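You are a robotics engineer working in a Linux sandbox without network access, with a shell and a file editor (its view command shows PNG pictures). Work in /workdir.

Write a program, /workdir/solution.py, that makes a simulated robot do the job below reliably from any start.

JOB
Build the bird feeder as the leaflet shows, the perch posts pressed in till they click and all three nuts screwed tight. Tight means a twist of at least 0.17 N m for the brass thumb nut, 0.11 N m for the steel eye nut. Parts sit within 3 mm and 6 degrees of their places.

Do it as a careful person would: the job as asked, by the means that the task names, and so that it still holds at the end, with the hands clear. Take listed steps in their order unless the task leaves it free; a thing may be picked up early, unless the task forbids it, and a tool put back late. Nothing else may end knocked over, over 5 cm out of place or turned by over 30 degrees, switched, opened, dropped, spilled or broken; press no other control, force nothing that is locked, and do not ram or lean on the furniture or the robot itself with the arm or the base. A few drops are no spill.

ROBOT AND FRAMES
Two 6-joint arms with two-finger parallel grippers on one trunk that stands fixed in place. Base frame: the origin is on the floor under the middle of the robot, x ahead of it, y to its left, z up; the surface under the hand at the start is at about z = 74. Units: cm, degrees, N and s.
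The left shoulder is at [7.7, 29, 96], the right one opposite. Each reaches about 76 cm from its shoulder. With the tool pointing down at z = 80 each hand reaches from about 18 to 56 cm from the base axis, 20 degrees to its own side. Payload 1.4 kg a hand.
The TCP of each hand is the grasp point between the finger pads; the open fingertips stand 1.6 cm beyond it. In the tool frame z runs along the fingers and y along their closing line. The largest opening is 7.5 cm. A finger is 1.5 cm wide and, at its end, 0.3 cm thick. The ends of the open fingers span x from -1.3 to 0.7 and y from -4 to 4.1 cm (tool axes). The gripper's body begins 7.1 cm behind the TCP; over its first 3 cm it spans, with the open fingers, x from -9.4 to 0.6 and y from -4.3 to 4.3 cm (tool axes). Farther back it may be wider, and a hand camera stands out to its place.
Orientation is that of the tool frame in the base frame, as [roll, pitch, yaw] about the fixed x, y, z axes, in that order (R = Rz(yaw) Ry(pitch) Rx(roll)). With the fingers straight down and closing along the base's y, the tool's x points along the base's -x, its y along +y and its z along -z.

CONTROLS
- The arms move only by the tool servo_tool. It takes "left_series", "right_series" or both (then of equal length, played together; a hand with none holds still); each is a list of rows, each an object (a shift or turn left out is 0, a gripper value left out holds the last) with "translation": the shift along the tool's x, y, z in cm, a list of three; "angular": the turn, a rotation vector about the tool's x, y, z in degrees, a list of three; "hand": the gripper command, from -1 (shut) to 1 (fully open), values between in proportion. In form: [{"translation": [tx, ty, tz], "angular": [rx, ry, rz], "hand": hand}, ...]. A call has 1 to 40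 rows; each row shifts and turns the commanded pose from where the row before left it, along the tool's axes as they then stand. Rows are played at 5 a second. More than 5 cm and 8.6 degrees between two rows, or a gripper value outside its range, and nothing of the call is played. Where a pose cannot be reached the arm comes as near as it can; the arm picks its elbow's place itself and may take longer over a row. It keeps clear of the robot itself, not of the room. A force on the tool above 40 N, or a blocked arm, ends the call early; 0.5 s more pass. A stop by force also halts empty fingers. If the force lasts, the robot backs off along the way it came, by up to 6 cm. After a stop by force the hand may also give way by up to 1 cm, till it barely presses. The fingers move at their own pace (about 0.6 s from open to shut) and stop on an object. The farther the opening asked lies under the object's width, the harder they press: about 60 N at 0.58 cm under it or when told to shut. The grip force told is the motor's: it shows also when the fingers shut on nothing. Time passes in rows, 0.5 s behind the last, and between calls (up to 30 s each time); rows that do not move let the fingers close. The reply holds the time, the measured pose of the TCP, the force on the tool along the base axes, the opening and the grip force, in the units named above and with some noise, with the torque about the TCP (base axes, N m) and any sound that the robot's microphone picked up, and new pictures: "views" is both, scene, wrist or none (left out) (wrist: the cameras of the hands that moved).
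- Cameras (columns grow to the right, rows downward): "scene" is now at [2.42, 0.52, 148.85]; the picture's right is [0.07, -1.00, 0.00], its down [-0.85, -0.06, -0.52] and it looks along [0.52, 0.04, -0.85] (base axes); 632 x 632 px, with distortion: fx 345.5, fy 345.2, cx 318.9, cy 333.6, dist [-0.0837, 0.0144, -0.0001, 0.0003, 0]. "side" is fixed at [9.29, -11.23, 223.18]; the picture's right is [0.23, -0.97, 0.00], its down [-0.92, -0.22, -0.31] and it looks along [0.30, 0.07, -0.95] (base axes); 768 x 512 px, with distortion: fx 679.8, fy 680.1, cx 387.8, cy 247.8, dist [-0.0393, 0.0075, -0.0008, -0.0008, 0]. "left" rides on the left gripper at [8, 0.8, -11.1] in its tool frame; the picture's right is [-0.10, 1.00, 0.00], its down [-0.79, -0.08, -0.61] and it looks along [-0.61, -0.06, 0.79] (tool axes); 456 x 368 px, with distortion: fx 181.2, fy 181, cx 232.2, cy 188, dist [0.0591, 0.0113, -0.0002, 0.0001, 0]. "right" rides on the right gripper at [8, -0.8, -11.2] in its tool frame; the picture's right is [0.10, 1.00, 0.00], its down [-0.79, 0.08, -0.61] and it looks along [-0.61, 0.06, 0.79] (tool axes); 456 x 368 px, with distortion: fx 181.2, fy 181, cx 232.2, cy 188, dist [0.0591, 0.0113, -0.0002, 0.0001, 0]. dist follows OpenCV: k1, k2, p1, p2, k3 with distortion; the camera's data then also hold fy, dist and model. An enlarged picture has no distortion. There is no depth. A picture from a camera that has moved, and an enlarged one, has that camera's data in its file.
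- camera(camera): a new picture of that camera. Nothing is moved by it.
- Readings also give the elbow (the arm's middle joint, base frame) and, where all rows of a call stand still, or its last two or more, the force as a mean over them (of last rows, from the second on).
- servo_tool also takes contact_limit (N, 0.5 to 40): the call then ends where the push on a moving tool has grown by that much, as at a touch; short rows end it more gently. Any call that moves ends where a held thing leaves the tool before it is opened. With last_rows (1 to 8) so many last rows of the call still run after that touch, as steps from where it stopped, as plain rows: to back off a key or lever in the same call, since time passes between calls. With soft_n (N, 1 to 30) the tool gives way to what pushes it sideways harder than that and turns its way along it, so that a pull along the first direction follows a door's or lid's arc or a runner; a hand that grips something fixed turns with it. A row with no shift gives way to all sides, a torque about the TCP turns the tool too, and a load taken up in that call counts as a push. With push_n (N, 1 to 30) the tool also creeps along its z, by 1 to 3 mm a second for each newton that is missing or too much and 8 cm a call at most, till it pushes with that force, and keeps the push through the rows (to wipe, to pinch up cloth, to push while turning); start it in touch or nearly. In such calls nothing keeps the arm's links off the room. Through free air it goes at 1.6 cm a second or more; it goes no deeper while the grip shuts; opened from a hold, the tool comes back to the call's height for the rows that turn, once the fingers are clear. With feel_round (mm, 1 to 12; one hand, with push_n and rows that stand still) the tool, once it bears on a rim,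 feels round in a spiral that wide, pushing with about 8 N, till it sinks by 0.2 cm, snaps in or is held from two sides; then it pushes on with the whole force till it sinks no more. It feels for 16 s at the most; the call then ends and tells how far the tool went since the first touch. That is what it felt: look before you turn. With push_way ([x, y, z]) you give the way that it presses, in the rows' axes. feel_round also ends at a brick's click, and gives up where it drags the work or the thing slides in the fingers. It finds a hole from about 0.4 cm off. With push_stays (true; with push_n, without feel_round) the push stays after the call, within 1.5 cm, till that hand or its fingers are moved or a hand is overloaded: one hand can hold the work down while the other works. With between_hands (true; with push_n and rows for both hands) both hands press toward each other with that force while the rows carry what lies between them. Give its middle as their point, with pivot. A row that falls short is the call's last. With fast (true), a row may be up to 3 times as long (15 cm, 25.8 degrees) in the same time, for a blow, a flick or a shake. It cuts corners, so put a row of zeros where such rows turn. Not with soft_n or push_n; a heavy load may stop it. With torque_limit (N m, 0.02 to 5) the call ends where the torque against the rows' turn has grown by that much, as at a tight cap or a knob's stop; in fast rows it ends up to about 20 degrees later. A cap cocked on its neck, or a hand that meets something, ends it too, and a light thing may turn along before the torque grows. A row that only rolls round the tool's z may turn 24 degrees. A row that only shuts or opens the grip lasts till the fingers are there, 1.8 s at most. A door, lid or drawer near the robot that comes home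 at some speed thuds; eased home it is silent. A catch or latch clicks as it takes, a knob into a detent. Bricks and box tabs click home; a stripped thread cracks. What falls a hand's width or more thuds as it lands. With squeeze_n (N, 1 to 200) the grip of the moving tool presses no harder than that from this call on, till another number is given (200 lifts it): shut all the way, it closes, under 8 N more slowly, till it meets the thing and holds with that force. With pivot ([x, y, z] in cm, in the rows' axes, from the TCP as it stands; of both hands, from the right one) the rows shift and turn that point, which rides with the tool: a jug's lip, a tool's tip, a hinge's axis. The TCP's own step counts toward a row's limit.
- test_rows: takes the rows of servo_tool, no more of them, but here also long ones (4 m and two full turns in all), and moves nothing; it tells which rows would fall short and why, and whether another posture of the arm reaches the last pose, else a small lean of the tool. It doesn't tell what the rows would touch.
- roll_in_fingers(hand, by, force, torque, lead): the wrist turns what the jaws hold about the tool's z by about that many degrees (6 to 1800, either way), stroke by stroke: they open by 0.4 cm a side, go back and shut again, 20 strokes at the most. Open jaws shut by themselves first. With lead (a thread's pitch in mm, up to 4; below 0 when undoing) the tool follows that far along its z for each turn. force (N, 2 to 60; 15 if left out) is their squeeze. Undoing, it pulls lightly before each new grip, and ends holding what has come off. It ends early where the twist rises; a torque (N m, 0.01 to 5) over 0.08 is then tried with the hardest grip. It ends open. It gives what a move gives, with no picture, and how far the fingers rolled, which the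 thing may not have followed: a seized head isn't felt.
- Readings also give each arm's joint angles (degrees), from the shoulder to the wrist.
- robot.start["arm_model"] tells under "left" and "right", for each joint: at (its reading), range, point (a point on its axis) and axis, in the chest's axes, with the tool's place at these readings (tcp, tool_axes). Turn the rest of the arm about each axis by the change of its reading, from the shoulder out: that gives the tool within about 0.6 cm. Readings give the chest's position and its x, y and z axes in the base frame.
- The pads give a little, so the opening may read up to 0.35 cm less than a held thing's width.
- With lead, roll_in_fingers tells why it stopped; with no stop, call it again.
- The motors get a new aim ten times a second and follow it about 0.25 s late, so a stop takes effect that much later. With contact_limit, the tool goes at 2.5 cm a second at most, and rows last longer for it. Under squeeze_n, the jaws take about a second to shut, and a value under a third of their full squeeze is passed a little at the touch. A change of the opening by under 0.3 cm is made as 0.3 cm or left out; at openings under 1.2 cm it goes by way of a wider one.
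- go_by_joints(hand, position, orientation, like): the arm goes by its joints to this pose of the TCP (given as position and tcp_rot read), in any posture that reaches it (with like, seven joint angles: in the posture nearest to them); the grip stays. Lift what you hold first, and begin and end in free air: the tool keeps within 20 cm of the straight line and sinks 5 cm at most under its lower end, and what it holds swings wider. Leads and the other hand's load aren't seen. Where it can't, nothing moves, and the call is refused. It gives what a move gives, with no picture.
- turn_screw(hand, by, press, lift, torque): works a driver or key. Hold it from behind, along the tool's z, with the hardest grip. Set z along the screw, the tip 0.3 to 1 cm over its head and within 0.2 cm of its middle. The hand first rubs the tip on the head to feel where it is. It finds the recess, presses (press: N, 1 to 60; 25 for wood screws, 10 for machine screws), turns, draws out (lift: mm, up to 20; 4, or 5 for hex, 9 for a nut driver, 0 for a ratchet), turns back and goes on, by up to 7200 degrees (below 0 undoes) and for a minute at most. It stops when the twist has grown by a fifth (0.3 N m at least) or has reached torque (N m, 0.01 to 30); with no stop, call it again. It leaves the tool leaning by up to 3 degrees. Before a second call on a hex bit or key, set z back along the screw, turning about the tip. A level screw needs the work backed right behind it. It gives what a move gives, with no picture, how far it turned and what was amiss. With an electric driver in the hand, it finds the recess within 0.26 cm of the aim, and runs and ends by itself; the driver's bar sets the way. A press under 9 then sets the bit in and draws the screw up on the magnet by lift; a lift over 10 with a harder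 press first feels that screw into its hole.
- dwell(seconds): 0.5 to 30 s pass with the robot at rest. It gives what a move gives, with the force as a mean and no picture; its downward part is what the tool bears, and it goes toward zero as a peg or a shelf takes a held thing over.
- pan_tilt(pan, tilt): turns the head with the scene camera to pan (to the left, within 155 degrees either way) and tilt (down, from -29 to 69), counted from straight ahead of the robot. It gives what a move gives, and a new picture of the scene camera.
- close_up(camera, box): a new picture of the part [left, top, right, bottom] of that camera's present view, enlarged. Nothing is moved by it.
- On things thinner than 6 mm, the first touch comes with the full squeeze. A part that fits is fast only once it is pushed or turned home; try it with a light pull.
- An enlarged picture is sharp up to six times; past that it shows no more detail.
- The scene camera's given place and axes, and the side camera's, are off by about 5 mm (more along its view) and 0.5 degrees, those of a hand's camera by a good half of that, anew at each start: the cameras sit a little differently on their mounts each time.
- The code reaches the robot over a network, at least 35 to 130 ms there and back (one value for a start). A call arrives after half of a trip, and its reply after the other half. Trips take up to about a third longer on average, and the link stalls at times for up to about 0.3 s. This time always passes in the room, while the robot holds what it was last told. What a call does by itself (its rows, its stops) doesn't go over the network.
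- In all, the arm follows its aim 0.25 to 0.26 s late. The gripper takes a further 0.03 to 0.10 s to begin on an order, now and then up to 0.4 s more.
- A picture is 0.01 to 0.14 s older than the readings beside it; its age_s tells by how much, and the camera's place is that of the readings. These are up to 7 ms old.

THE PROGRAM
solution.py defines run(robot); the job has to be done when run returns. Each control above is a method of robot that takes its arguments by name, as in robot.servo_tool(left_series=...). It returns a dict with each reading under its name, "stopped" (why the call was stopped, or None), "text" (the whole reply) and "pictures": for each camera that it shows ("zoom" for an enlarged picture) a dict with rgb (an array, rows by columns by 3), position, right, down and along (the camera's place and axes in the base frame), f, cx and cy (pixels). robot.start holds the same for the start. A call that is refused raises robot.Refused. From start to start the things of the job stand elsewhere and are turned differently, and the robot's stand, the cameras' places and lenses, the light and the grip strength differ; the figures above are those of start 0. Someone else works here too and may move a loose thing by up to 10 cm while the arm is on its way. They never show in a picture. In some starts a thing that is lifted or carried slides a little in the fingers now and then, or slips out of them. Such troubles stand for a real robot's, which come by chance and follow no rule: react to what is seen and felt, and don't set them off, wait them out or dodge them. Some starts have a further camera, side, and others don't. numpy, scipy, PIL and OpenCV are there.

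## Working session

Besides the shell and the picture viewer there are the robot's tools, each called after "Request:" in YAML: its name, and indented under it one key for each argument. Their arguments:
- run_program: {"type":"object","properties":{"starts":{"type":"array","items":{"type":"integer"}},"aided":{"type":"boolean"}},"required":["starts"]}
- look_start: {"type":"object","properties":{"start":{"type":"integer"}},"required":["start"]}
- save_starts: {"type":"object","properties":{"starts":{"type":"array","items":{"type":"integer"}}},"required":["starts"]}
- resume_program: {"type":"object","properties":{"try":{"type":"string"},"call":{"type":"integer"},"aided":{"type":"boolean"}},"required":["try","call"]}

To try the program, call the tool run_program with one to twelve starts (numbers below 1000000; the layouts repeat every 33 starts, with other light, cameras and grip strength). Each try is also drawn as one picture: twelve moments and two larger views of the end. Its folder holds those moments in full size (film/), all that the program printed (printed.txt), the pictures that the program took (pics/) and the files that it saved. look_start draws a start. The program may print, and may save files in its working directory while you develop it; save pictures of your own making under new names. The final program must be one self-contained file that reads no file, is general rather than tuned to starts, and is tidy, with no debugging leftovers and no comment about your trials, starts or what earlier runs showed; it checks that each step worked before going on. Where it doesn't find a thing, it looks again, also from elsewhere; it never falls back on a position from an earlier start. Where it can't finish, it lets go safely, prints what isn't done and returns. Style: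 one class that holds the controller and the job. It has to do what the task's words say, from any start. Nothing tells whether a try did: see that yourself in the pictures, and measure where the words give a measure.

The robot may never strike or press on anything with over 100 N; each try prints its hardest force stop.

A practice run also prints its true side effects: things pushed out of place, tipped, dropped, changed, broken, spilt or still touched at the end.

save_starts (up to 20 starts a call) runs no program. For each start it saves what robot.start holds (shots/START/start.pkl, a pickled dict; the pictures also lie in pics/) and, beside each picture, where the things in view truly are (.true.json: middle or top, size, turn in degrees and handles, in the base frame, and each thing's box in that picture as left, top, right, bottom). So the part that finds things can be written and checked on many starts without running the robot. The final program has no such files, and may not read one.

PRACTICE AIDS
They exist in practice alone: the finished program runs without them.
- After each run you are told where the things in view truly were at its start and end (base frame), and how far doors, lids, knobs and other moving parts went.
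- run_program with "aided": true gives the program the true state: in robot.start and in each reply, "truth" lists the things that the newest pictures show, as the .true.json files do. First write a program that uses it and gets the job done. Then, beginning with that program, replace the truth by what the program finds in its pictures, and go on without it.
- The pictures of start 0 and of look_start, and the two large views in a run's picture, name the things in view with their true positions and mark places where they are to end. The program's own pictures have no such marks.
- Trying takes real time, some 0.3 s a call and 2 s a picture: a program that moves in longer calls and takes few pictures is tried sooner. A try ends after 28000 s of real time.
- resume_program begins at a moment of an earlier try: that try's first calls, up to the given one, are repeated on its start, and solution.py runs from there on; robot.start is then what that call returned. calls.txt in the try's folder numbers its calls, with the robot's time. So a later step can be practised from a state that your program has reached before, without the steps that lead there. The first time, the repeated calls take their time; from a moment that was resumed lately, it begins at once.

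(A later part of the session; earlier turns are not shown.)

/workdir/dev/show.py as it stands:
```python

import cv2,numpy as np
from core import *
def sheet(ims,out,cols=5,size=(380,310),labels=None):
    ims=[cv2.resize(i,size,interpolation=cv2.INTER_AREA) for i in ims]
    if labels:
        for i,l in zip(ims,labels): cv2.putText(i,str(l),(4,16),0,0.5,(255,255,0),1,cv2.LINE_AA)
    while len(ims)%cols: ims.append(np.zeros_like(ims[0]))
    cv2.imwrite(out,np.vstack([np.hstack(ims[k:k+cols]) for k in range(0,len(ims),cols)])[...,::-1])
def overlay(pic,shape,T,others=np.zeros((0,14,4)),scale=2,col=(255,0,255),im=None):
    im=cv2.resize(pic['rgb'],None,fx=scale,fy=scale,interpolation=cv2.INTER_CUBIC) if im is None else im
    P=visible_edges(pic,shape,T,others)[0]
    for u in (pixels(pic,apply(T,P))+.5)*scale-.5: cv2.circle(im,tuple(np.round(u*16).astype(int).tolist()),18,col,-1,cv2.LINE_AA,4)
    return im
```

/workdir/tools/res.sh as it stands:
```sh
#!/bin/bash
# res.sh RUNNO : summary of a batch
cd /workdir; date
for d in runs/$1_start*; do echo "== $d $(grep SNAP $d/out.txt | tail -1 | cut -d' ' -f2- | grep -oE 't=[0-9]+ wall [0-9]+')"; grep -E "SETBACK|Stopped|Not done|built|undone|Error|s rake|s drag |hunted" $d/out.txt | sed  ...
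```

Request:
run_program:
  starts: [53,54,55,56,57,59]

```text
start 53: the program ran to its end; ended at 1290 s after 1151 calls; force stops 1, the hardest at 40 N; side effects: gr pane0 is still touched; picture: runs/041_start53/film.png
truly, at the start (base frame, cm): feeder floor middle [48.9, -2.9, 82.5], turned 97.0 degrees; seed wedge middle [28.8, 7.2, 75.8], turned -176.0 degrees; steel seed pan middle [28.9, -11.1, 74.9], turned -103.0 degrees; blue water cup middle [33.7, -41.3, 75.5], turned 100.0 degrees; perch rail middle [24.1, 33.9, 74.5], turned -88.0 degrees; hopper end middle [52.4, -27.5, 80.8], turned -89.0 degrees; clear hopper pane middle [49.7, -38.2, 78.4], turned -89.0 degrees; steel seed pan middle [27.0, -25.0, 74.9], turned -95.0 degrees; blue water cup middle [40.6, -50.4, 75.5], turned 137.0 degrees; perch rail middle [44.8, 29.1, 74.5], turned -94.0 degrees; hopper end middle [52.6, -48.7, 80.8], turned 91.0 degrees; clear hopper pane middle [55.3, -38.1, 78.4], turned -89.0 degrees; green feeder roof middle [67.1, 29.7, 76.7], turned 18.0 degrees; hanger bar middle [28.6, 31.4, 74.8], turned -90.0 degrees; green perch post middle [22.4, -9.1, 74.8], turned -122.0 degrees; green perch post middle [63.0, -47.9, 74.8], turned -159.0 degrees
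truly, at the end (base frame, cm): feeder floor middle [38.8, -1.9, 82.5], turned 97.0 degrees; seed wedge middle [38.7, -1.8, 76.8], turned 97.0 degrees; steel seed pan middle [43.6, -1.3, 75.9], turned -83.0 degrees; blue water cup middle [37.4, 9.9, 76.5], turned -26.0 degrees; perch rail middle [30.7, -2.9, 78.3], turned 97.0 degrees; hopper end middle [37.8, 5.5, 81.2], turned -83.0 degrees; clear hopper pane middle [43.3, -1.9, 87.7], turned -88.0 degrees; steel seed pan middle [34.0, -2.5, 75.9], turned -83.0 degrees; blue water cup middle [40.3, -13.5, 76.5], turned 132.0 degrees; perch rail middle [46.9, -0.8, 78.3], turned 97.0 degrees; hopper end middle [39.7, -9.2, 81.2], turned 98.0 degrees; clear hopper pane middle [35.3, -2.4, 81.8], turned 97.0 degrees; green feeder roof middle [67.1, 29.7, 76.7], turned 18.0 degrees; hanger bar middle [28.6, 31.4, 74.8], turned -90.0 degrees; green perch post middle [29.4, 7.0, 77.1], turned 79.0 degrees; green perch post middle [48.2, -10.7, 77.1], turned 61.0 degrees

start 54: the program ran to its end; ended at 1158 s after 967 calls; force stops 3, the hardest at 89 N; side effects: none; picture: runs/041_start54/film.png
truly, at the start (base frame, cm): feeder floor middle [46.8, 8.6, 82.5], turned 98.0 degrees; seed wedge middle [26.5, 16.3, 75.8], turned -88.0 degrees; steel seed pan middle [28.4, 1.2, 74.9], turned -111.0 degrees; blue water cup middle [41.7, -39.4, 75.5], turned 176.0 degrees; perch rail middle [43.9, 40.7, 74.5], turned -91.0 degrees; hopper end middle [51.6, -12.1, 80.8], turned -89.0 degrees; clear hopper pane middle [49.0, -22.7, 78.4], turned -89.0 degrees; steel seed pan middle [24.5, -21.2, 74.9], turned 100.0 degrees; blue water cup middle [32.9, -21.6, 75.5], turned -115.0 degrees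; perch rail middle [34.9, 37.8, 74.5], turned -90.0 degrees; hopper end middle [51.9, -33.3, 80.8], turned 91.0 degrees; clear hopper pane middle [54.6, -22.6, 78.4], turned -89.0 degrees; green feeder roof middle [62.1, 47.9, 76.7], turned -51.0 degrees; hanger bar middle [28.0, 47.3, 74.8], turned 80.0 degrees; green perch post middle [35.6, -34.7, 74.8], turned -45.0 degrees; green perch post middle [60.9, -2.6, 74.8], turned 71.0 degrees
truly, at the end (base frame, cm): feeder floor middle [38.8, 5.6, 82.5], turned 98.0 degrees; seed wedge middle [38.9, 5.6, 76.8], turned -82.0 degrees; steel seed pan middle [43.8, 6.4, 75.9], turned -82.0 degrees; blue water cup middle [37.2, 17.2, 76.5], turned 20.0 degrees; perch rail middle [30.7, 4.5, 78.3], turned -82.0 degrees; hopper end middle [37.8, 12.9, 81.2], turned -82.0 degrees; clear hopper pane middle [42.2, 6.1, 81.8], turned 98.0 degrees; steel seed pan middle [33.9, 4.8, 75.9], turned -82.0 degrees; blue water cup middle [40.4, -6.0, 76.5], turned -78.0 degrees; perch rail middle [46.9, 6.7, 78.3], turned -82.0 degrees; hopper end middle [39.8, -1.7, 81.2], turned 98.0 degrees; clear hopper pane middle [35.4, 5.1, 81.8], turned -82.0 degrees; green feeder roof middle [63.9, 46.8, 76.7], turned -50.0 degrees; hanger bar middle [28.0, 47.3, 74.8], turned 80.0 degrees; green perch post middle [45.6, 16.6, 77.1], turned 111.0 degrees; green perch post middle [29.3, 14.4, 77.1], turned 74.0 degrees

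start 55: the program ran to its end; ended at 1570 s after 1272 calls; force stops 0; side effects: none; picture: runs/041_start55/film.png
truly, at the start (base frame, cm): feeder floor middle [46.9, 1.1, 82.5], turned -93.0 degrees; seed wedge middle [30.6, 5.7, 75.8], turned -119.0 degrees; steel seed pan middle [32.9, -11.4, 74.9], turned -92.0 degrees; blue water cup middle [68.0, -49.4, 75.5], turned -91.0 degrees; perch rail middle [37.3, 34.1, 74.5], turned -88.0 degrees; hopper end middle [55.7, -24.4, 80.8], turned -90.0 degrees; clear hopper pane middle [52.9, -35.0, 78.4], turned -90.0 degrees; steel seed pan middle [35.7, -25.3, 74.9], turned -92.0 degrees; blue water cup middle [40.0, -46.3, 75.5], turned 171.0 degrees; perch rail middle [42.0, 29.7, 74.5], turned -90.0 degrees; hopper end middle [55.7, -45.6, 80.8], turned 90.0 degrees; clear hopper pane middle [58.5, -35.0, 78.4], turned -90.0 degrees; green feeder roof middle [56.9, 38.7, 76.7], turned 178.0 degrees; hanger bar middle [32.5, 26.5, 74.8], turned -88.0 degrees; green perch post middle [62.7, -8.7, 74.8], turned -128.0 degrees; green perch post middle [39.2, -56.7, 74.8], turned -82.0 degrees
truly, at the end (base frame, cm): feeder floor middle [38.3, 0.2, 82.5], turned -94.0 degrees; seed wedge middle [38.4, 0.1, 76.8], turned -94.0 degrees; steel seed pan middle [33.4, 0.5, 75.9], turned -94.0 degrees; blue water cup middle [39.0, 12.0, 76.5], turned 101.0 degrees; perch rail middle [30.2, 0.7, 78.3], turned -94.0 degrees; hopper end middle [38.8, 7.6, 81.2], turned -94.0 degrees; clear hopper pane middle [41.6, -0.1, 81.8], turned -94.0 degrees; steel seed pan middle [43.3, -0.2, 75.9], turned -94.0 degrees; blue water cup middle [37.6, -11.6, 76.5], turned -132.0 degrees; perch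 rail middle [46.5, -0.3, 78.3], turned 86.0 degrees; hopper end middle [37.8, -7.1, 81.2], turned 86.0 degrees; clear hopper pane middle [34.8, 0.5, 81.8], turned 86.0 degrees; green feeder roof middle [38.4, 0.2, 86.5], turned 86.0 degrees; hanger bar middle [38.3, 0.3, 90.1], turned 86.0 degrees; green perch post middle [45.9, -10.3, 77.1], turned -128.0 degrees; green perch post middle [47.2, 9.7, 77.1], turned 75.0 degrees

start 56: the program ran to its end; ended at 1638 s after 1390 calls; force stops 0; side effects: none; picture: runs/041_start56/film.png
truly, at the start (base frame, cm): feeder floor middle [43.0, -2.0, 82.5], turned -90.0 degrees; seed wedge middle [28.1, 6.6, 75.8], turned -109.0 degrees; steel seed pan middle [26.6, -9.6, 74.9], turned -74.0 degrees; blue water cup middle [46.5, -53.6, 75.5], turned 164.0 degrees; perch rail middle [34.7, 27.9, 74.5], turned -91.0 degrees; hopper end middle [51.2, -24.2, 80.8], turned -86.0 degrees; clear hopper pane middle [49.2, -35.0, 78.4], turned -86.0 degrees; steel seed pan middle [27.9, -31.0, 74.9], turned -94.0 degrees; blue water cup middle [34.2, -30.9, 75.5], turned 90.0 degrees; perch rail middle [39.4, 33.3, 74.5], turned -90.0 degrees; hopper end middle [52.8, -45.3, 80.8], turned 94.0 degrees; clear hopper pane middle [54.8, -34.6, 78.4], turned -86.0 degrees; green feeder roof middle [53.1, 31.4, 76.7], turned 113.0 degrees; hanger bar middle [26.5, 32.2, 74.8], turned 112.0 degrees; green perch post middle [42.2, -20.6, 76.7], turned -96.0 degrees; green perch post middle [62.2, -18.4, 74.8], turned -150.0 degrees
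truly, at the end (base frame, cm): feeder floor middle [44.1, -2.3, 82.5], turned -92.0 degrees; seed wedge middle [44.0, -2.3, 76.8], turned -93.0 degrees; steel seed pan middle [48.9, -2.5, 75.9], turned -92.0 degrees; blue water cup middle [44.6, 9.6, 76.5], turned 103.0 degrees; perch rail middle [35.9, -1.9, 78.3], turned -92.0 degrees; hopper end middle [44.4, 5.0, 81.2], turned -92.0 degrees; clear hopper pane middle [47.5, -2.5, 81.8], turned -92.0 degrees; steel seed pan middle [39.1, -2.0, 75.9], turned -92.0 degrees; blue water cup middle [43.5, -14.1, 76.5], turned 162.0 degrees; perch rail middle [52.3, -2.7, 78.3], turned 87.0 degrees; hopper end middle [43.8, -9.7, 81.2], turned 88.0 degrees; clear hopper pane middle [40.7, -2.1, 81.8], turned 88.0 degrees; green feeder roof middle [44.2, -2.3, 86.5], turned 88.0 degrees; hanger bar middle [44.1, -2.3, 90.1], turned 88.0 degrees; green perch post middle [36.3, 8.1, 77.1], turned 0.0 degrees; green perch post middle [52.7, 7.4, 77.1], turned -98.0 degrees

start 57: the program ran to its end; ended at 972 s after 893 calls; force stops 0; side effects: gr pane1 is still touched; picture: runs/041_start57/film.png
truly, at the start (base frame, cm): feeder floor middle [38.0, -7.0, 82.5], turned -90.0 degrees; seed wedge middle [24.4, 6.5, 75.8], turned -82.0 degrees; steel seed pan middle [21.6, -8.1, 74.9], turned 61.0 degrees; blue water cup middle [60.4, -53.5, 75.5], turned -42.0 degrees; perch rail middle [42.5, 31.2, 74.5], turned 85.0 degrees; hopper end middle [46.3, -28.8, 80.8], turned -85.0 degrees; clear hopper pane middle [44.4, -39.6, 78.4], turned -85.0 degrees; steel seed pan middle [29.7, -37.3, 74.9], turned -68.0 degrees; blue water cup middle [20.0, -41.9, 75.5], turned 22.0 degrees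; perch rail middle [34.9, 23.0, 74.5], turned -88.0 degrees; hopper end middle [48.0, -50.0, 80.8], turned 95.0 degrees; clear hopper pane middle [50.0, -39.2, 78.4], turned -85.0 degrees; green feeder roof middle [59.3, 26.2, 76.7], turned 13.0 degrees; hanger bar middle [20.3, 28.4, 74.8], turned -100.0 degrees; green perch post middle [57.5, -37.2, 74.8], turned -83.0 degrees; green perch post middle [52.0, 0.5, 74.8], turned 28.0 degrees
truly, at the end (base frame, cm): feeder floor middle [38.0, -6.8, 82.5], turned -90.0 degrees; seed wedge middle [38.1, -6.9, 76.8], turned -90.0 degrees; steel seed pan middle [43.0, -7.0, 75.9], turned 89.0 degrees; blue water cup middle [38.0, -18.7, 76.5], turned 120.0 degrees; perch rail middle [46.2, -6.8, 78.3], turned -90.0 degrees; hopper end middle [38.0, 0.5, 81.2], turned -90.0 degrees; clear hopper pane middle [44.4, -39.6, 78.4], turned -85.0 degrees; steel seed pan middle [33.2, -6.9, 75.9], turned 90.0 degrees; blue water cup middle [38.1, 5.0, 76.5], turned -172.0 degrees; perch rail middle [29.8, -6.8, 78.3], turned -90.0 degrees; hopper end middle [38.0, -14.2, 81.3], turned 90.0 degrees; clear hopper pane middle [42.6, -7.4, 85.0], turned 91.0 degrees; green feeder roof middle [59.3, 26.2, 76.7], turned 13.0 degrees; hanger bar middle [20.3, 28.4, 74.8], turned -100.0 degrees; green perch post middle [46.2, -16.9, 77.1], turned -84.0 degrees; green perch post middle [29.9, 3.2, 77.1], turned 52.0 degrees

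start 59: the program ran to its end; ended at 1557 s after 1293 calls; force stops 0; side effects: none; picture: runs/041_start59/film.png
truly, at the start (base frame, cm): feeder floor middle [38.0, 3.0, 82.5], turned -90.0 degrees; seed wedge middle [22.0, 10.6, 75.8], turned -84.0 degrees; steel seed pan middle [18.8, -5.0, 74.9], turned 96.0 degrees; blue water cup middle [40.2, -48.6, 75.5], turned -85.0 degrees; perch rail middle [42.1, 31.6, 74.5], turned -91.0 degrees; hopper end middle [46.8, -18.6, 80.8], turned -90.0 degrees; clear hopper pane middle [44.1, -29.2, 78.4], turned -90.0 degrees; steel seed pan middle [23.2, -24.5, 74.9], turned -101.0 degrees; blue water cup middle [36.0, -38.6, 75.5], turned 75.0 degrees; perch rail middle [32.3, 34.8, 74.5], turned -103.0 degrees; hopper end middle [47.0, -39.8, 80.8], turned 90.0 degrees; clear hopper pane middle [49.7, -29.2, 78.4], turned -90.0 degrees; green feeder roof middle [56.1, 37.3, 76.7], turned 5.0 degrees; hanger bar middle [22.1, 42.2, 74.8], turned 84.0 degrees; green perch post middle [23.4, -13.9, 74.8], turned 162.0 degrees; green perch post middle [56.0, -20.3, 74.8], turned -103.0 degrees
truly, at the end (base frame, cm): feeder floor middle [36.9, 3.6, 82.5], turned -92.0 degrees; seed wedge middle [36.9, 3.6, 76.8], turned -92.0 degrees; steel seed pan middle [32.1, 3.8, 75.9], turned -92.0 degrees; blue water cup middle [37.4, 15.5, 76.5], turned -146.0 degrees; perch rail middle [45.1, 3.3, 78.3], turned 88.0 degrees; hopper end middle [37.2, 11.0, 81.2], turned -92.0 degrees; clear hopper pane middle [40.5, 3.6, 81.8], turned -92.0 degrees; steel seed pan middle [41.9, 3.5, 75.9], turned -92.0 degrees; blue water cup middle [36.6, -8.1, 76.5], turned 179.0 degrees; perch rail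 middle [28.8, 3.9, 78.3], turned 88.0 degrees; hopper end middle [36.8, -3.8, 81.2], turned 88.0 degrees; clear hopper pane middle [33.6, 3.6, 81.8], turned -92.0 degrees; green feeder roof middle [37.0, 3.6, 86.5], turned -92.0 degrees; hanger bar middle [36.9, 3.7, 90.1], turned -92.0 degrees; green perch post middle [45.5, 13.3, 77.1], turned 77.0 degrees; green perch post middle [44.8, -6.6, 77.1], turned 162.0 degrees
```

```bash
cd /workdir && tools/res.sh 041
```

```text
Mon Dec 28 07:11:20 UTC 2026
== runs/041_start53 t=1290 wall 2529
#198 231s SETBACK pan 2 does not go in [install, carry_out, deliver, fit_in, lead_in]
#267 329s drag floor [-10.   1.   0.] ('pan 2', 'left', (2.712502360298679))
#440 540s drag rack [0. 6. 0.] ('end 2', 'right', (0.22913711864899558))
#546 688s SETBACK stopped in row 2 (left hand): the force on the tool passed its limit at 40 N (the readings are from after the stop) [install, carry_out, pick, close_on, insist]
#671 825s SETBACK a part slipped out of the fingers [install, carry_out, pick, lift_out, lift, slide, nudge, play]
#962 1100s SETBACK pane 1 jams [install, carry_out, deliver, fit_in, lower]
#1037 1164s SETBACK pane 1 jams [install, deliver, fit_in, lower]
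#1072 1202s SETBACK pane 1 jams [install, deliver, fit_in, lower]
#1114 1247s SETBACK pane 1 jams [install, deliver, fit_in, lower]
#1151 1290s SETBACK pane 1 jams [install, deliver, fit_in, lower]
    elif w[0]=='setback': print('#%d %.0fs SETBACK'%(s.robot.n,s.robot.t),w[1],[(f.name,f.lineno) for f in traceback.extract_tb(w[1].__traceback__)[1:]] if isinstance(w[1],Trouble) else trac
AssertionError: enough
== runs/041_start54 t=1158 wall 2007
#104 119s SETBACK pan 1 is not where it was [install, carry_out, pick, close_on, make_sure]
#197 232s drag floor [-8. -3.  0.] ('pan 2', 'left', (3.7400554895993015))
#207 241s SETBACK the left arm is too short for a pose [centre_floor, ease, drag, close_on, home_in, nudge, commanded]
#219 249s drag floor [-8. -3.  0.] ('pan 1', 'right', (1.7338064135076827))
#352 419s drag rack [ 0. -6.  0.] ('end 2', 'right', (0.2575547526616742))
#878 1028s SETBACK stopped in row 1 (left hand): the force on the tool passed its limit at 40 N (the readings are from after the stop) [install, carry_out, pick, close_on, home_in, insist]
#891 1051s SETBACK stopped in row 19 (left hand): the arm was blocked [install, carry_out, pick, close_on, hover, travel, go, insist]
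#903 1060s rake roof left 2.459898071802776 [-5.98 -0.48  0.  ] 24.00000000000003
#906 1072s SETBACK the left arm is too short for a pose [install, make_way, rake, glide, commanded]
#909 1079s SETBACK out of reach [recover, take_stock, park, go, insist]
#921 1085s rake roof left 4.386075725009688 [-6.   -0.18  0.  ] 32.0
#932 1106s raked None [2.7, 0.1, -0.6]
#943 1116s rake roof left 4.485190204197455 [-6.   -0.11  0.  ] 42.5
#955 1141s raked None [-0.5, -0.3, 2.5]
#967 1158s SETBACK stopped in row 18 (left hand): the arm was blocked [install, carry_out, pick, close_on, hover, travel, go, insist]
    elif w[0]=='setback': print('#%d %.0fs SETBACK'%(s.robot.n,s.robot.t),w[1],[(f.name,f.lineno) for f in traceback.extract_tb(w[1].__traceback__)[1:]] if isinstance(w[1],Trouble) else trac
AssertionError: enough
== runs/041_start55 t=1568 wall 2744
#47 46s SETBACK wedge has been moved [install, carry_out, pick, close_on, make_sure]
#142 158s drag floor [-8. -1.  0.] ('floor', 'left', (3.9115876155364253))
The bird feeder is built.
== runs/041_start56 t=1636 wall 3085
#184 202s SETBACK a part slipped out of the fingers [install, carry_out, deliver, fit_in, bring_over, hover, travel, go, play]
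#686 791s SETBACK pane 1 does not sit in its place [install, carry_out, deliver, fit_in, check_seat]
#1064 1232s SETBACK out of reach [install, carry_out, deliver, fit_in, start_nut, swing]
The bird feeder is built.
== runs/041_start57 t=971 wall 1831
#720 795s SETBACK pane 1 jams [install, carry_out, deliver, fit_in, lower]
#760 838s SETBACK pane 1 jams [install, deliver, fit_in, lower]
#798 878s SETBACK pane 1 jams [install, deliver, fit_in, lower]
#838 919s SETBACK pane 1 jams [install, deliver, fit_in, lower]
#893 971s SETBACK pane 1 jams [install, deliver, fit_in, lower]
    elif w[0]=='setback': print('#%d %.0fs SETBACK'%(s.robot.n,s.robot.t),w[1],[(f.name,f.lineno) for f in traceback.extract_tb(w[1].__traceback__)[1:]] if isinstance(w[1],Trouble) else trac
AssertionError: enough
== runs/041_start59 t=1556 wall 2983
hunted; missing ['post 4', 'pan 2']
hunted; missing ['post 4', 'pan 2']
hunted; missing ['post 4']
hunted; missing ['post 4']
hunted; missing ['post 4']
hunted; missing ['post 4']
hunted; missing ['post 4']
hunted; missing ['post 4']
hunted; missing ['post 4']
hunted; missing ['post 4']
hunted; missing ['post 4']
hunted; missing ['post 4']
hunted; missing ['post 4']
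hunted; missing ['post 4']
hunted; missing []
hunted; missing []
#943 1099s SETBACK stopped in row 8 (right hand): the held thing left the tool [fasten, tighten, swing]
#982 1150s SETBACK thumb 2 has been moved [install, carry_out, pick, close_on, make_sure]
The bird feeder is built.
```

```bash
cd /workdir && for d in runs/041_start*; do stat -c '%y %n' $(ls $d/survey*.jpg | head -1); grep SNAP $d/out.txt | tail -1; done; cat tools/seg.sh; W=200 tools/seg.sh 041_start57 690 762
```

```text
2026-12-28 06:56:03.050517699 +0000 runs/041_start53/survey1052.jpg
SNAP 1151 setback t=1290 wall 2529 cpu 175 {'servo_tool': 1613, 'pan_tilt': 2, 'close_up': 735, 'go_by_joints': 3}
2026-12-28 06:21:31.354435366 +0000 runs/041_start54/survey116.jpg
SNAP 967 setback t=1158 wall 2007 cpu 159 {'servo_tool': 1272, 'pan_tilt': 2, 'close_up': 569, 'go_by_joints': 2}
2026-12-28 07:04:13.681676105 +0000 runs/041_start55/survey1272.jpg
SNAP 1272 ('take_stock', ()) t=1568 wall 2744 cpu 146 {'servo_tool': 1928, 'pan_tilt': 2, 'close_up': 661, 'go_by_joints': 4}
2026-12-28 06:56:00.754136677 +0000 runs/041_start56/survey1076.jpg
SNAP 1390 ('take_stock', ()) t=1636 wall 3085 cpu 164 {'servo_tool': 2181, 'pan_tilt': 2, 'close_up': 731, 'go_by_joints': 7}
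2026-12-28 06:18:54.550225879 +0000 runs/041_start57/survey33.jpg
SNAP 893 setback t=971 wall 1831 cpu 119 {'servo_tool': 1184, 'pan_tilt': 2, 'close_up': 524}
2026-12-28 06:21:19.008697669 +0000 runs/041_start59/survey107.jpg
SNAP 1293 ('take_stock', ()) t=1556 wall 2983 cpu 169 {'servo_tool': 2091, 'pan_tilt': 2, 'close_up': 717, 'go_by_joints': 4}
#!/bin/bash
# seg.sh RUN FROMCALL TOCALL [f] : compact log; f = with fits
awk -v a=$2 -v b=$3 -v f=$4 '{ if ($1 ~ /^#[0-9]+$/) n=substr($1,2)+0; else if ($1=="SNAP") n=$2+0; if (n<a || n>b) next;
 if ($1 ~ /^\[/) { if (f!="") { nm=$3; k=4; if ($4 !~ /^s[0-9]/) {nm=nm $4; k=5}; printf "%s%s:%s/%s/%s/%s ", $1, substr($2,1,1), nm, substr($k,2), substr($(k+3),6), substr($NF,4) } }
 else if ($1=="off") printf " %s", substr($0,7); else printf "\n%s ", $0 }' runs/$1/out.txt | sed 's/  */ /g' | cut -c1-${W:-200}
echo

#691 770s before closing [ 0.05 -0.06 0.02 0. 0. 0. ] [0.6, -0.2, -0.3] 
#692 771s closed 0.22 0.3 
#694 773s in hand [-0.03 -0.01 -0.02 -0.17 -0.06 0.26] 
#695 773s carry pane 1 zmax 97 off [-0.03 -0.09 8.58 -0.03 -0.11 8.53] off [0.11 0.04 7.42 0.11 0. 7.37] off [ 0.07 -0.02 7.12 0.07 -0.05 7.07]
#709 790s probed 0.91 [1.3, 0.9, 0.0] [0.01, 0.0, 0.02] off [-0.03 0.04 7.1 -0.03 0.05 7.09]
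#715 792s lowered None [1.8, 0.1, 0.8] off [ 0.02 -0. 5.71 0.02 0.02 5.68] off [0.05 0.02 5.69 0.05 0.04 5.66]
#718 795s lowered None [0.4, 0.3, 0.8] off [0. 0.01 1.63 0. 0.01 1.61] off [ 0.09 -1.44 -0.36 0.09 -1.35 -0.55]
#720 795s SETBACK pane 1 jams [('install', 2941), ('carry_out', 2331), ('deliver', 2338), ('fit_in', 2487), ('lower', 2474)] 
SNAP 720 setback t=795 wall 1421 cpu 93 {'servo_tool': 940, 'pan_tilt': 2, 'close_up': 384} 
#721 797s pulled 0.05 [0.0, -0.5, -0.9] 
#722 798s pulled 0.39 [-0.2, -0.2, -1.4] 
#723 798s pulled 0.65 [1.3, 0.4, -0.7] 
#724 801s carry pane 1 zmax 99 
missing [] 
#735 810s carry pane 1 zmax 99 off [ 0.03 -0.08 8.61 0.03 -0.05 8.67] off [ 0.02 -0.1 7.29 0.02 -0.07 7.33] off [ 0.11 -0.1 7.18 0.11 -0.07 7.22]
#749 832s probed 0.8 [0.9, 1.1, -0.4] [0.01, 0.01, -0.03] off [-0.05 -0.09 7.18 -0.05 -0.07 7.22]
#755 835s lowered None [0.4, 1.7, -0.5] off [-0.07 -0.09 5.67 -0.07 -0.1 5.72] off [-0.07 -0.09 5.67 -0.07 -0.09 5.72]
#758 838s lowered None [0.7, 0.6, 0.9] off [-0.48 0.78 1.98 -0.48 0.81 2.19] off [-0.65 0.59 1.94 -0.65 0.84 1.88]
#760 838s SETBACK pane 1 jams [('install', 2926), ('deliver', 2338), ('fit_in', 2487), ('lower', 2474)] 
SNAP 760 setback t=838 wall 1521 cpu 99 {'servo_tool': 1001, 'pan_tilt': 2, 'close_up': 416} 
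#761 839s pulled 0.12 [-0.3, -1.0, -0.7] 
#762 840s pulled 0.23 [0.9, -0.2, -0.9] 
```

```bash
cd /workdir && W=420 tools/seg.sh 041_start57 695 893 f | grep -v pulled | cut -c1-420 | head -60; cat tools/pics.py
```

```text
#695 773s carry pane 1 zmax 97 [499]s:floor/0.82/0.01/0 [500]r:ALL/0.62/0.12/0 [501]r:floor/0.88/0.03/0 [502]r:end1/0.76/0.12/2 [503]r:end2/0.59/0.18/5 [504]r:pane1/0.55/0.23/6 [505]s:floor/0.85/0.01/1 [506]s:end1/0.77/0.07/2 [507]s:end2/0.73/0.09/5 [508]s:pane1/0.75/0.30/6 [509]r:floor/0.88/0.03/0 [510]r:end1/0.82/0.14/3 [511]r:end2/0.61/0.07/3 [512]r:pane1/0.60/0.05/2 [513]r:floor/0.00/0.00/0 [514]r:end1/0.00/0.00/
#709 790s probed 0.91 [1.3, 0.9, 0.0] [0.01, 0.0, 0.02] [521]s:floor/0.80/0.01/0 [522]s:floor/0.83/0.03/2 [523]s:end1/0.77/0.02/0 [524]s:end2/0.72/0.02/3 [525]s:pane1/0.80/0.18/5 [526]r:floor/0.81/0.09/4 [527]r:end1/0.77/0.09/2 [528]r:end2/0.59/0.07/5 [529]r:pane1/0.54/0.06/5 [530]r:floor/0.00/0.00/0 [531]r:end1/0.00/0.00/0 [532]r:end2/0.61/0.03/1 [533]r:pane1/0.74/0.04/3 [534]r:floor/0.89/0.01/0 [535]r:end1/0.62/0.0
#715 792s lowered None [1.8, 0.1, 0.8] off [ 0.02 -0. 5.71 0.02 0.02 5.68][538]s:floor/0.80/0.01/0 [539]s:floor/0.80/0.01/0 [540]s:pane1/0.81/0.09/3 off [0.05 0.02 5.69 0.05 0.04 5.66]
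#718 795s lowered None [0.4, 0.3, 0.8] off [0. 0.01 1.63 0. 0.01 1.61][541]s:floor/0.81/0.01/0 [542]s:floor/0.83/0.01/0 [543]s:pane1/0.80/2.31/15 off [ 0.09 -1.44 -0.36 0.09 -1.35 -0.55]
#720 795s SETBACK pane 1 jams [('install', 2941), ('carry_out', 2331), ('deliver', 2338), ('fit_in', 2487), ('lower', 2474)] 
SNAP 720 setback t=795 wall 1421 cpu 93 {'servo_tool': 940, 'pan_tilt': 2, 'close_up': 384} 
#724 801s carry pane 1 zmax 99 [544]s:floor/0.81/0.01/0 [545]s:roof/0.78/0.01/0 [546]s:end1/0.78/0.01/0 [547]s:rack/0.72/0.06/2 [548]s:end2/0.77/0.01/0 [549]s:pane2/0.62/0.06/1 [550]s:rail1/0.71/0.03/0 [551]s:rail2/0.87/0.05/0 [552]s:holder/0.91/0.02/0 [553]s:wedge/0.87/0.07/6 [554]s:cup1/0.92/0.04/0 [555]s:cup2/0.89/0.09/1 [556]s:post1/0.79/0.02/0 [557]s:post2/0.73/0.02/1 [558]s:post3/0.78/0.04/2 [559]s:post4/0.90/0
missing [] [566]s:floor/0.82/0.01/0 
#735 810s carry pane 1 zmax 99 [567]s:floor/0.81/0.01/0 [568]r:ALL/0.61/0.04/1 [569]r:floor/0.95/0.08/1 [570]r:end1/0.77/0.02/0 [571]r:end2/0.53/0.08/2 [572]r:pane1/0.58/1.73/8 [573]s:floor/0.83/0.01/0 [574]s:end1/0.76/0.02/1 [575]s:end2/0.74/0.01/1 [576]s:pane1/0.57/0.83/39 [577]r:floor/0.94/0.03/0 [578]r:end1/0.78/0.03/0 [579]r:end2/0.51/0.05/1 [580]r:pane1/0.48/0.12/0 [581]r:floor/0.00/0.00/0 [582]r:end1/0.00/0.00
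#749 832s probed 0.8 [0.9, 1.1, -0.4] [0.01, 0.01, -0.03] [589]s:floor/0.81/0.00/0 [590]s:floor/0.75/0.04/2 [591]s:end1/0.77/0.02/0 [592]s:end2/0.74/0.01/1 [593]s:pane1/0.59/0.29/6 [594]r:floor/0.85/0.13/3 [595]r:end1/0.76/0.07/1 [596]r:end2/0.49/0.10/3 [597]r:pane1/0.51/4.77/18 [598]r:floor/0.00/0.00/0 [599]r:end1/0.00/0.00/0 [600]r:end2/0.60/0.04/1 [601]r:pane1/0.37/0.54/3 [602]r:floor/0.00/0.00/0 [603]r:end1/0.56/
#755 835s lowered None [0.4, 1.7, -0.5] off [-0.07 -0.09 5.67 -0.07 -0.1 5.72][606]s:floor/0.84/0.02/0 [607]s:floor/0.72/0.03/1 [608]s:pane1/0.60/0.71/14 off [-0.07 -0.09 5.67 -0.07 -0.09 5.72]
#758 838s lowered None [0.7, 0.6, 0.9] off [-0.48 0.78 1.98 -0.48 0.81 2.19][609]s:floor/0.84/0.02/0 [610]s:floor/0.76/0.02/1 [611]s:pane1/0.67/0.30/4 off [-0.65 0.59 1.94 -0.65 0.84 1.88]
#760 838s SETBACK pane 1 jams [('install', 2926), ('deliver', 2338), ('fit_in', 2487), ('lower', 2474)] 
SNAP 760 setback t=838 wall 1521 cpu 99 {'servo_tool': 1001, 'pan_tilt': 2, 'close_up': 416} 
#765 844s carry pane 1 zmax 99 [612]s:floor/0.81/0.01/0 [613]s:roof/0.78/0.01/0 [614]s:end1/0.79/0.03/1 [615]s:rack/0.72/0.02/0 [616]s:end2/0.74/0.02/2 [617]s:pane2/0.62/0.03/1 [618]s:rail1/0.70/0.02/0 [619]s:rail2/0.86/0.02/0 [620]s:holder/0.91/0.01/0 [621]s:wedge/0.88/0.01/2 [622]s:cup1/0.90/0.01/0 [623]s:cup2/0.89/0.03/0 [624]s:post1/0.77/0.02/0 [625]s:post2/0.72/0.02/1 [626]s:post3/0.79/0.03/1 [627]s:post4/0.89/0
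missing [] [634]s:floor/0.84/0.01/0 
#776 853s carry pane 1 zmax 99 [635]s:floor/0.83/0.01/0 [636]r:ALL/0.61/0.11/0 [637]r:floor/0.91/0.07/0 [638]r:end1/0.77/0.04/1 [639]r:end2/0.50/0.06/4 [640]r:pane1/0.46/0.20/25 [641]s:floor/0.86/0.02/1 [642]s:end1/0.76/0.05/2 [643]s:end2/0.72/0.03/8 [644]s:pane1/0.10/0.12/2 [645]r:floor/0.85/0.17/4 [646]r:end1/0.71/0.08/1 [647]r:end2/0.50/0.06/6 [648]r:pane1/0.45/0.25/31 [649]r:floor/0.00/0.00/0 [650]r:end1/0.00/0.0
#790 875s probed 0.94 [0.9, -0.1, -1.2] [0.01, 0.05, 0.01] [657]s:floor/0.83/0.01/0 [658]s:floor/0.80/0.01/1 [659]s:end1/0.77/0.04/1 [660]s:end2/0.71/0.03/5 [661]s:pane1/0.60/0.32/13 [662]r:floor/0.84/0.09/2 [663]r:end1/0.78/0.13/3 [664]r:end2/0.44/0.08/6 [665]r:pane1/0.48/0.24/25 [666]r:floor/0.00/0.00/0 [667]r:end1/0.00/0.00/0 [668]r:end2/0.55/0.07/3 [669]r:pane1/0.36/0.07/3 [670]r:floor/0.00/0.00/0 [671]r:end1/0.5
#796 878s lowered None [-0.3, -0.5, 0.8] off [ 0.13 -0.05 5.54 0.13 -0.02 5.54][674]s:floor/0.82/0.01/0 [675]s:floor/0.74/0.04/2 [676]s:pane1/0.62/0.98/5 off [-0.82 -0.07 5.04 -0.82 -0.17 5.28]
#798 878s SETBACK pane 1 jams [('install', 2926), ('deliver', 2338), ('fit_in', 2487), ('lower', 2474)] 
SNAP 798 setback t=878 wall 1615 cpu 105 {'servo_tool': 1058, 'pan_tilt': 2, 'close_up': 448} 
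#803 884s carry pane 1 zmax 98 [677]s:floor/0.83/0.02/0 [678]s:roof/0.78/0.01/0 [679]s:end1/0.79/0.02/0 [680]s:rack/0.72/0.02/0 [681]s:end2/0.75/0.01/1 [682]s:pane2/0.63/0.01/0 [683]s:rail1/0.71/0.01/0 [684]s:rail2/0.87/0.01/0 [685]s:holder/0.91/0.01/0 [686]s:wedge/0.89/0.00/1 [687]s:cup1/0.92/0.01/0 [688]s:cup2/0.90/0.03/0 [689]s:post1/0.78/0.01/0 [690]s:post2/0.74/0.04/1 [691]s:post3/0.78/0.03/2 [692]s:post4/0.89/0
missing [] [699]s:floor/0.84/0.01/0 
#814 892s carry pane 1 zmax 99 [700]s:floor/0.84/0.01/0 [701]r:ALL/0.61/0.07/0 [702]r:floor/0.92/0.08/0 [703]r:end1/0.78/0.03/0 [704]r:end2/0.55/0.11/3 [705]r:pane1/0.52/0.16/22 [706]s:floor/0.80/0.01/0 [707]s:end1/0.78/0.03/1 [708]s:end2/0.73/0.02/4 [709]s:pane1/0.09/0.14/1 [710]r:floor/0.84/0.17/4 [711]r:end1/0.77/0.07/1 [712]r:end2/0.50/0.06/3 [713]r:pane1/0.45/1.07/15 [714]r:floor/0.00/0.00/0 [715]r:end1/0.00/0.0
#827 914s probed 0.79 [0.1, 0.1, 0.2] [0.0, 0.0, 0.01] [722]s:floor/0.83/0.01/0 [723]s:floor/0.73/0.03/1 [724]s:end1/0.78/0.01/0 [725]s:end2/0.73/0.02/2 [726]s:pane1/0.58/0.40/4 [727]r:floor/0.00/0.01/0 [728]r:end1/0.81/0.03/0 [729]r:end2/0.52/0.01/2 [730]r:pane1/0.53/0.28/4 [731]r:floor/0.00/0.00/0 [732]r:end1/0.00/0.00/0 [733]r:end2/0.55/0.02/0 [734]r:pane1/0.34/0.17/5 [735]r:floor/0.00/0.00/0 [736]r:end1/0.59/0.07
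#833 916s lowered None [-0.3, -0.1, 0.0] off [ 0.07 -0.04 5.81 0.07 -0.03 5.8 ][739]s:floor/0.83/0.01/0 [740]s:floor/0.74/0.01/1 [741]s:pane1/0.69/0.65/41 off [ 0.08 -0.04 5.81 0.08 -0.03 5.8 ]
#836 919s lowered None [0.9, 0.1, 1.3] off [-0.04 0.5 1.95 -0.04 0.5 1.95][742]s:floor/0.83/0.01/0 [743]s:floor/0.81/0.01/1 [744]s:pane1/0.62/0.43/5 off [0.09 0.81 1.71 0.09 0.88 1.54]
#838 919s SETBACK pane 1 jams [('install', 2926), ('deliver', 2338), ('fit_in', 2487), ('lower', 2474)] 
SNAP 838 setback t=919 wall 1707 cpu 111 {'servo_tool': 1113, 'pan_tilt': 2, 'close_up': 480} 
#843 925s carry pane 1 zmax 99 [745]s:floor/0.84/0.01/0 [746]s:roof/0.78/0.01/0 [747]s:end1/0.78/0.02/0 [748]s:rack/0.72/0.02/0 [749]s:end2/0.73/0.04/2 [750]s:pane2/0.62/0.02/0 [751]s:rail1/0.71/0.01/0 [752]s:rail2/0.87/0.01/0 [753]s:holder/0.91/0.01/0 [754]s:wedge/0.87/0.01/1 [755]s:cup1/0.90/0.00/0 [756]s:cup2/0.90/0.02/0 [757]s:post1/0.79/0.00/0 [758]s:post2/0.70/0.04/1 [759]s:post3/0.79/0.02/1 [760]s:post4/0.91/0
missing [] [767]s:floor/0.85/0.01/0 
#854 933s carry pane 1 zmax 99 [768]s:floor/0.84/0.01/0 [769]r:ALL/0.61/0.02/0 [770]r:floor/0.85/0.04/0 [771]r:end1/0.79/0.02/0 [772]r:end2/0.53/0.08/3 [773]r:pane1/0.51/0.06/2 [774]s:floor/0.78/0.01/1 [775]s:end1/0.77/0.02/0 [776]s:end2/0.72/0.04/7 [777]s:pane1/0.14/0.19/6 [778]r:floor/0.89/0.01/0 [779]r:end1/0.74/0.05/0 [780]r:end2/0.51/0.04/1 [781]r:pane1/0.51/0.07/8 [782]r:floor/0.00/0.00/0 [783]r:end1/0.00/0.00/
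#867 955s probed 0.87 [-0.4, 0.2, -1.1] [0.0, 0.01, -0.02] [790]s:floor/0.84/0.02/0 [791]s:floor/0.74/0.02/0 [792]s:end1/0.78/0.01/0 [793]s:end2/0.72/0.03/6 [794]s:pane1/0.70/0.74/3 [795]r:floor/0.86/0.03/0 [796]r:end1/0.80/0.01/0 [797]r:end2/0.48/0.05/1 [798]r:pane1/0.62/0.23/27 [799]r:floor/0.00/0.00/0 [800]r:end1/0.00/0.00/0 [801]r:end2/0.57/0.09/6 [802]r:pane1/0.37/0.33/9 [803]r:floor/0.00/0.00/0 [804]r:end1/0.58
#882 966s probed 0.85 [0.6, 0.3, -0.1] [0.04, 0.06, -0.02] [824]s:floor/0.83/0.01/0 [825]s:floor/0.85/0.01/1 [826]s:end1/0.77/0.01/0 [827]s:end2/0.73/0.03/4 [828]s:pane1/0.58/0.24/11 [829]r:floor/0.00/0.02/0 [830]r:end1/0.81/0.05/1 [831]r:end2/0.50/0.08/2 [832]r:pane1/0.52/0.20/2 [833]r:floor/0.00/0.00/0 [834]r:end1/0.00/0.00/0 [835]r:end2/0.54/0.05/5 [836]r:pane1/0.36/0.04/0 [837]r:floor/0.00/0.00/0 [838]r:end1/0.61
#888 968s lowered None [0.1, 1.0, 0.9] off [ 0.07 -0.07 5.77 0.07 -0.08 5.76][841]s:floor/0.85/0.02/0 [842]s:floor/0.71/0.03/1 [843]s:pane1/0.62/1.08/7 off [ 0.06 -0.08 5.77 0.06 -0.1 5.76]
#891 971s lowered None [3.1, 0.8, -0.2] off [-0.16 0.54 1.86 -0.16 0.47 1.92][844]s:floor/0.84/0.01/0 [845]s:floor/0.76/0.02/1 [846]s:pane1/0.65/0.18/4 off [-0.17 0.71 1.89 -0.17 0.67 1.9 ]
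#893 971s SETBACK pane 1 jams [('install', 2926), ('deliver', 2338), ('fit_in', 2487), ('lower', 2474)] 
SNAP 893 setback t=971 wall 1831 cpu 119 {'servo_tool': 1184, 'pan_tilt': 2, 'close_up': 524} 
Traceback (most recent call last): 
 File "/workdir/dev/core.py", line 2974, in persist 
 task(*arguments) 
 ~~~~^^^^^^^^^^^^ 
 File "/workdir/dev/core.py", line 2926, in install 
 return self.deliver(name, self.fitting_goal(name)) 
 ~~~~~~~~~~~~^^^^^^^^^^^^^^^^^^^^^^^^^^^^^^^ 
 File "/workdir/dev/core.py", line 2338, in deliver 
 (self.fit_in if goal['fits'] else self.put_down)(hand, target) 
 ~~~~~~~~~~~~~~~~~~~~~~~~~~~~~~~~~~~~~~~~~~~~~~~~^^^^^^^^^^^^^^ 
 File "/workdir/dev/core.py", line 2487, in fit_in 
 self.lower(hand, place, below + 0.4) 
 ~~~~~~~~~~^^^^^^^^^^^^^^^^^^^^^^^^^^ 
 File "/workdir/dev/core.py", line 2474, in lower 
 raise Trouble(f'{name} jams') 
core.Trouble: pane 1 jams 
 
During handling of the above exception, another exception occurred: 
 
Traceback (most recent call last): 
 File "solution.py", line 10, in run 
#!/usr/bin/env python3
"""pics.py [RUN] k1 k2 ... | a-b  -> tmp/a.jpg of the fit overlays"""
import sys,glob,os,cv2; sys.path.insert(0,'/workdir/dev')
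from show import sheet
a=sys.argv[1:]; d=sorted(glob.glob('/workdir/runs/*_start*'))[-1]
if '_' in a[0]: d='/workdir/runs/'+a.pop(0)
fs=sorted(glob.glob(d+'/f0*.jpg')+glob.glob(d+'/f1*.jpg')+glob.glob(d+'/f2*.jpg')); out=[]
for x in a:
    lo,hi=(map(int,x.split('-')) if '-' in x else (int(x),int(x)))
    out+=[f for f in fs if lo<=int(f[-8:-4])<=hi] or [f for f in fs if int(f[-8:-4])<=lo][-1:]
n=len(out); cols=1 if n==1 else 2 if n<=4 else 3 if n<=9 else 4 if n<=16 else 5
w={1:800,2:600,3:450,4:360,5:300}[cols]
if os.path.exists('/workdir/tmp/a.jpg'): os.remove('/workdir/tmp/a.jpg')
sheet([cv2.imread(f)[...,::-1] for f in out],'/workdir/tmp/a.jpg',cols,(w,int(w*.8)),[f[-8:-4] for f in out])
```

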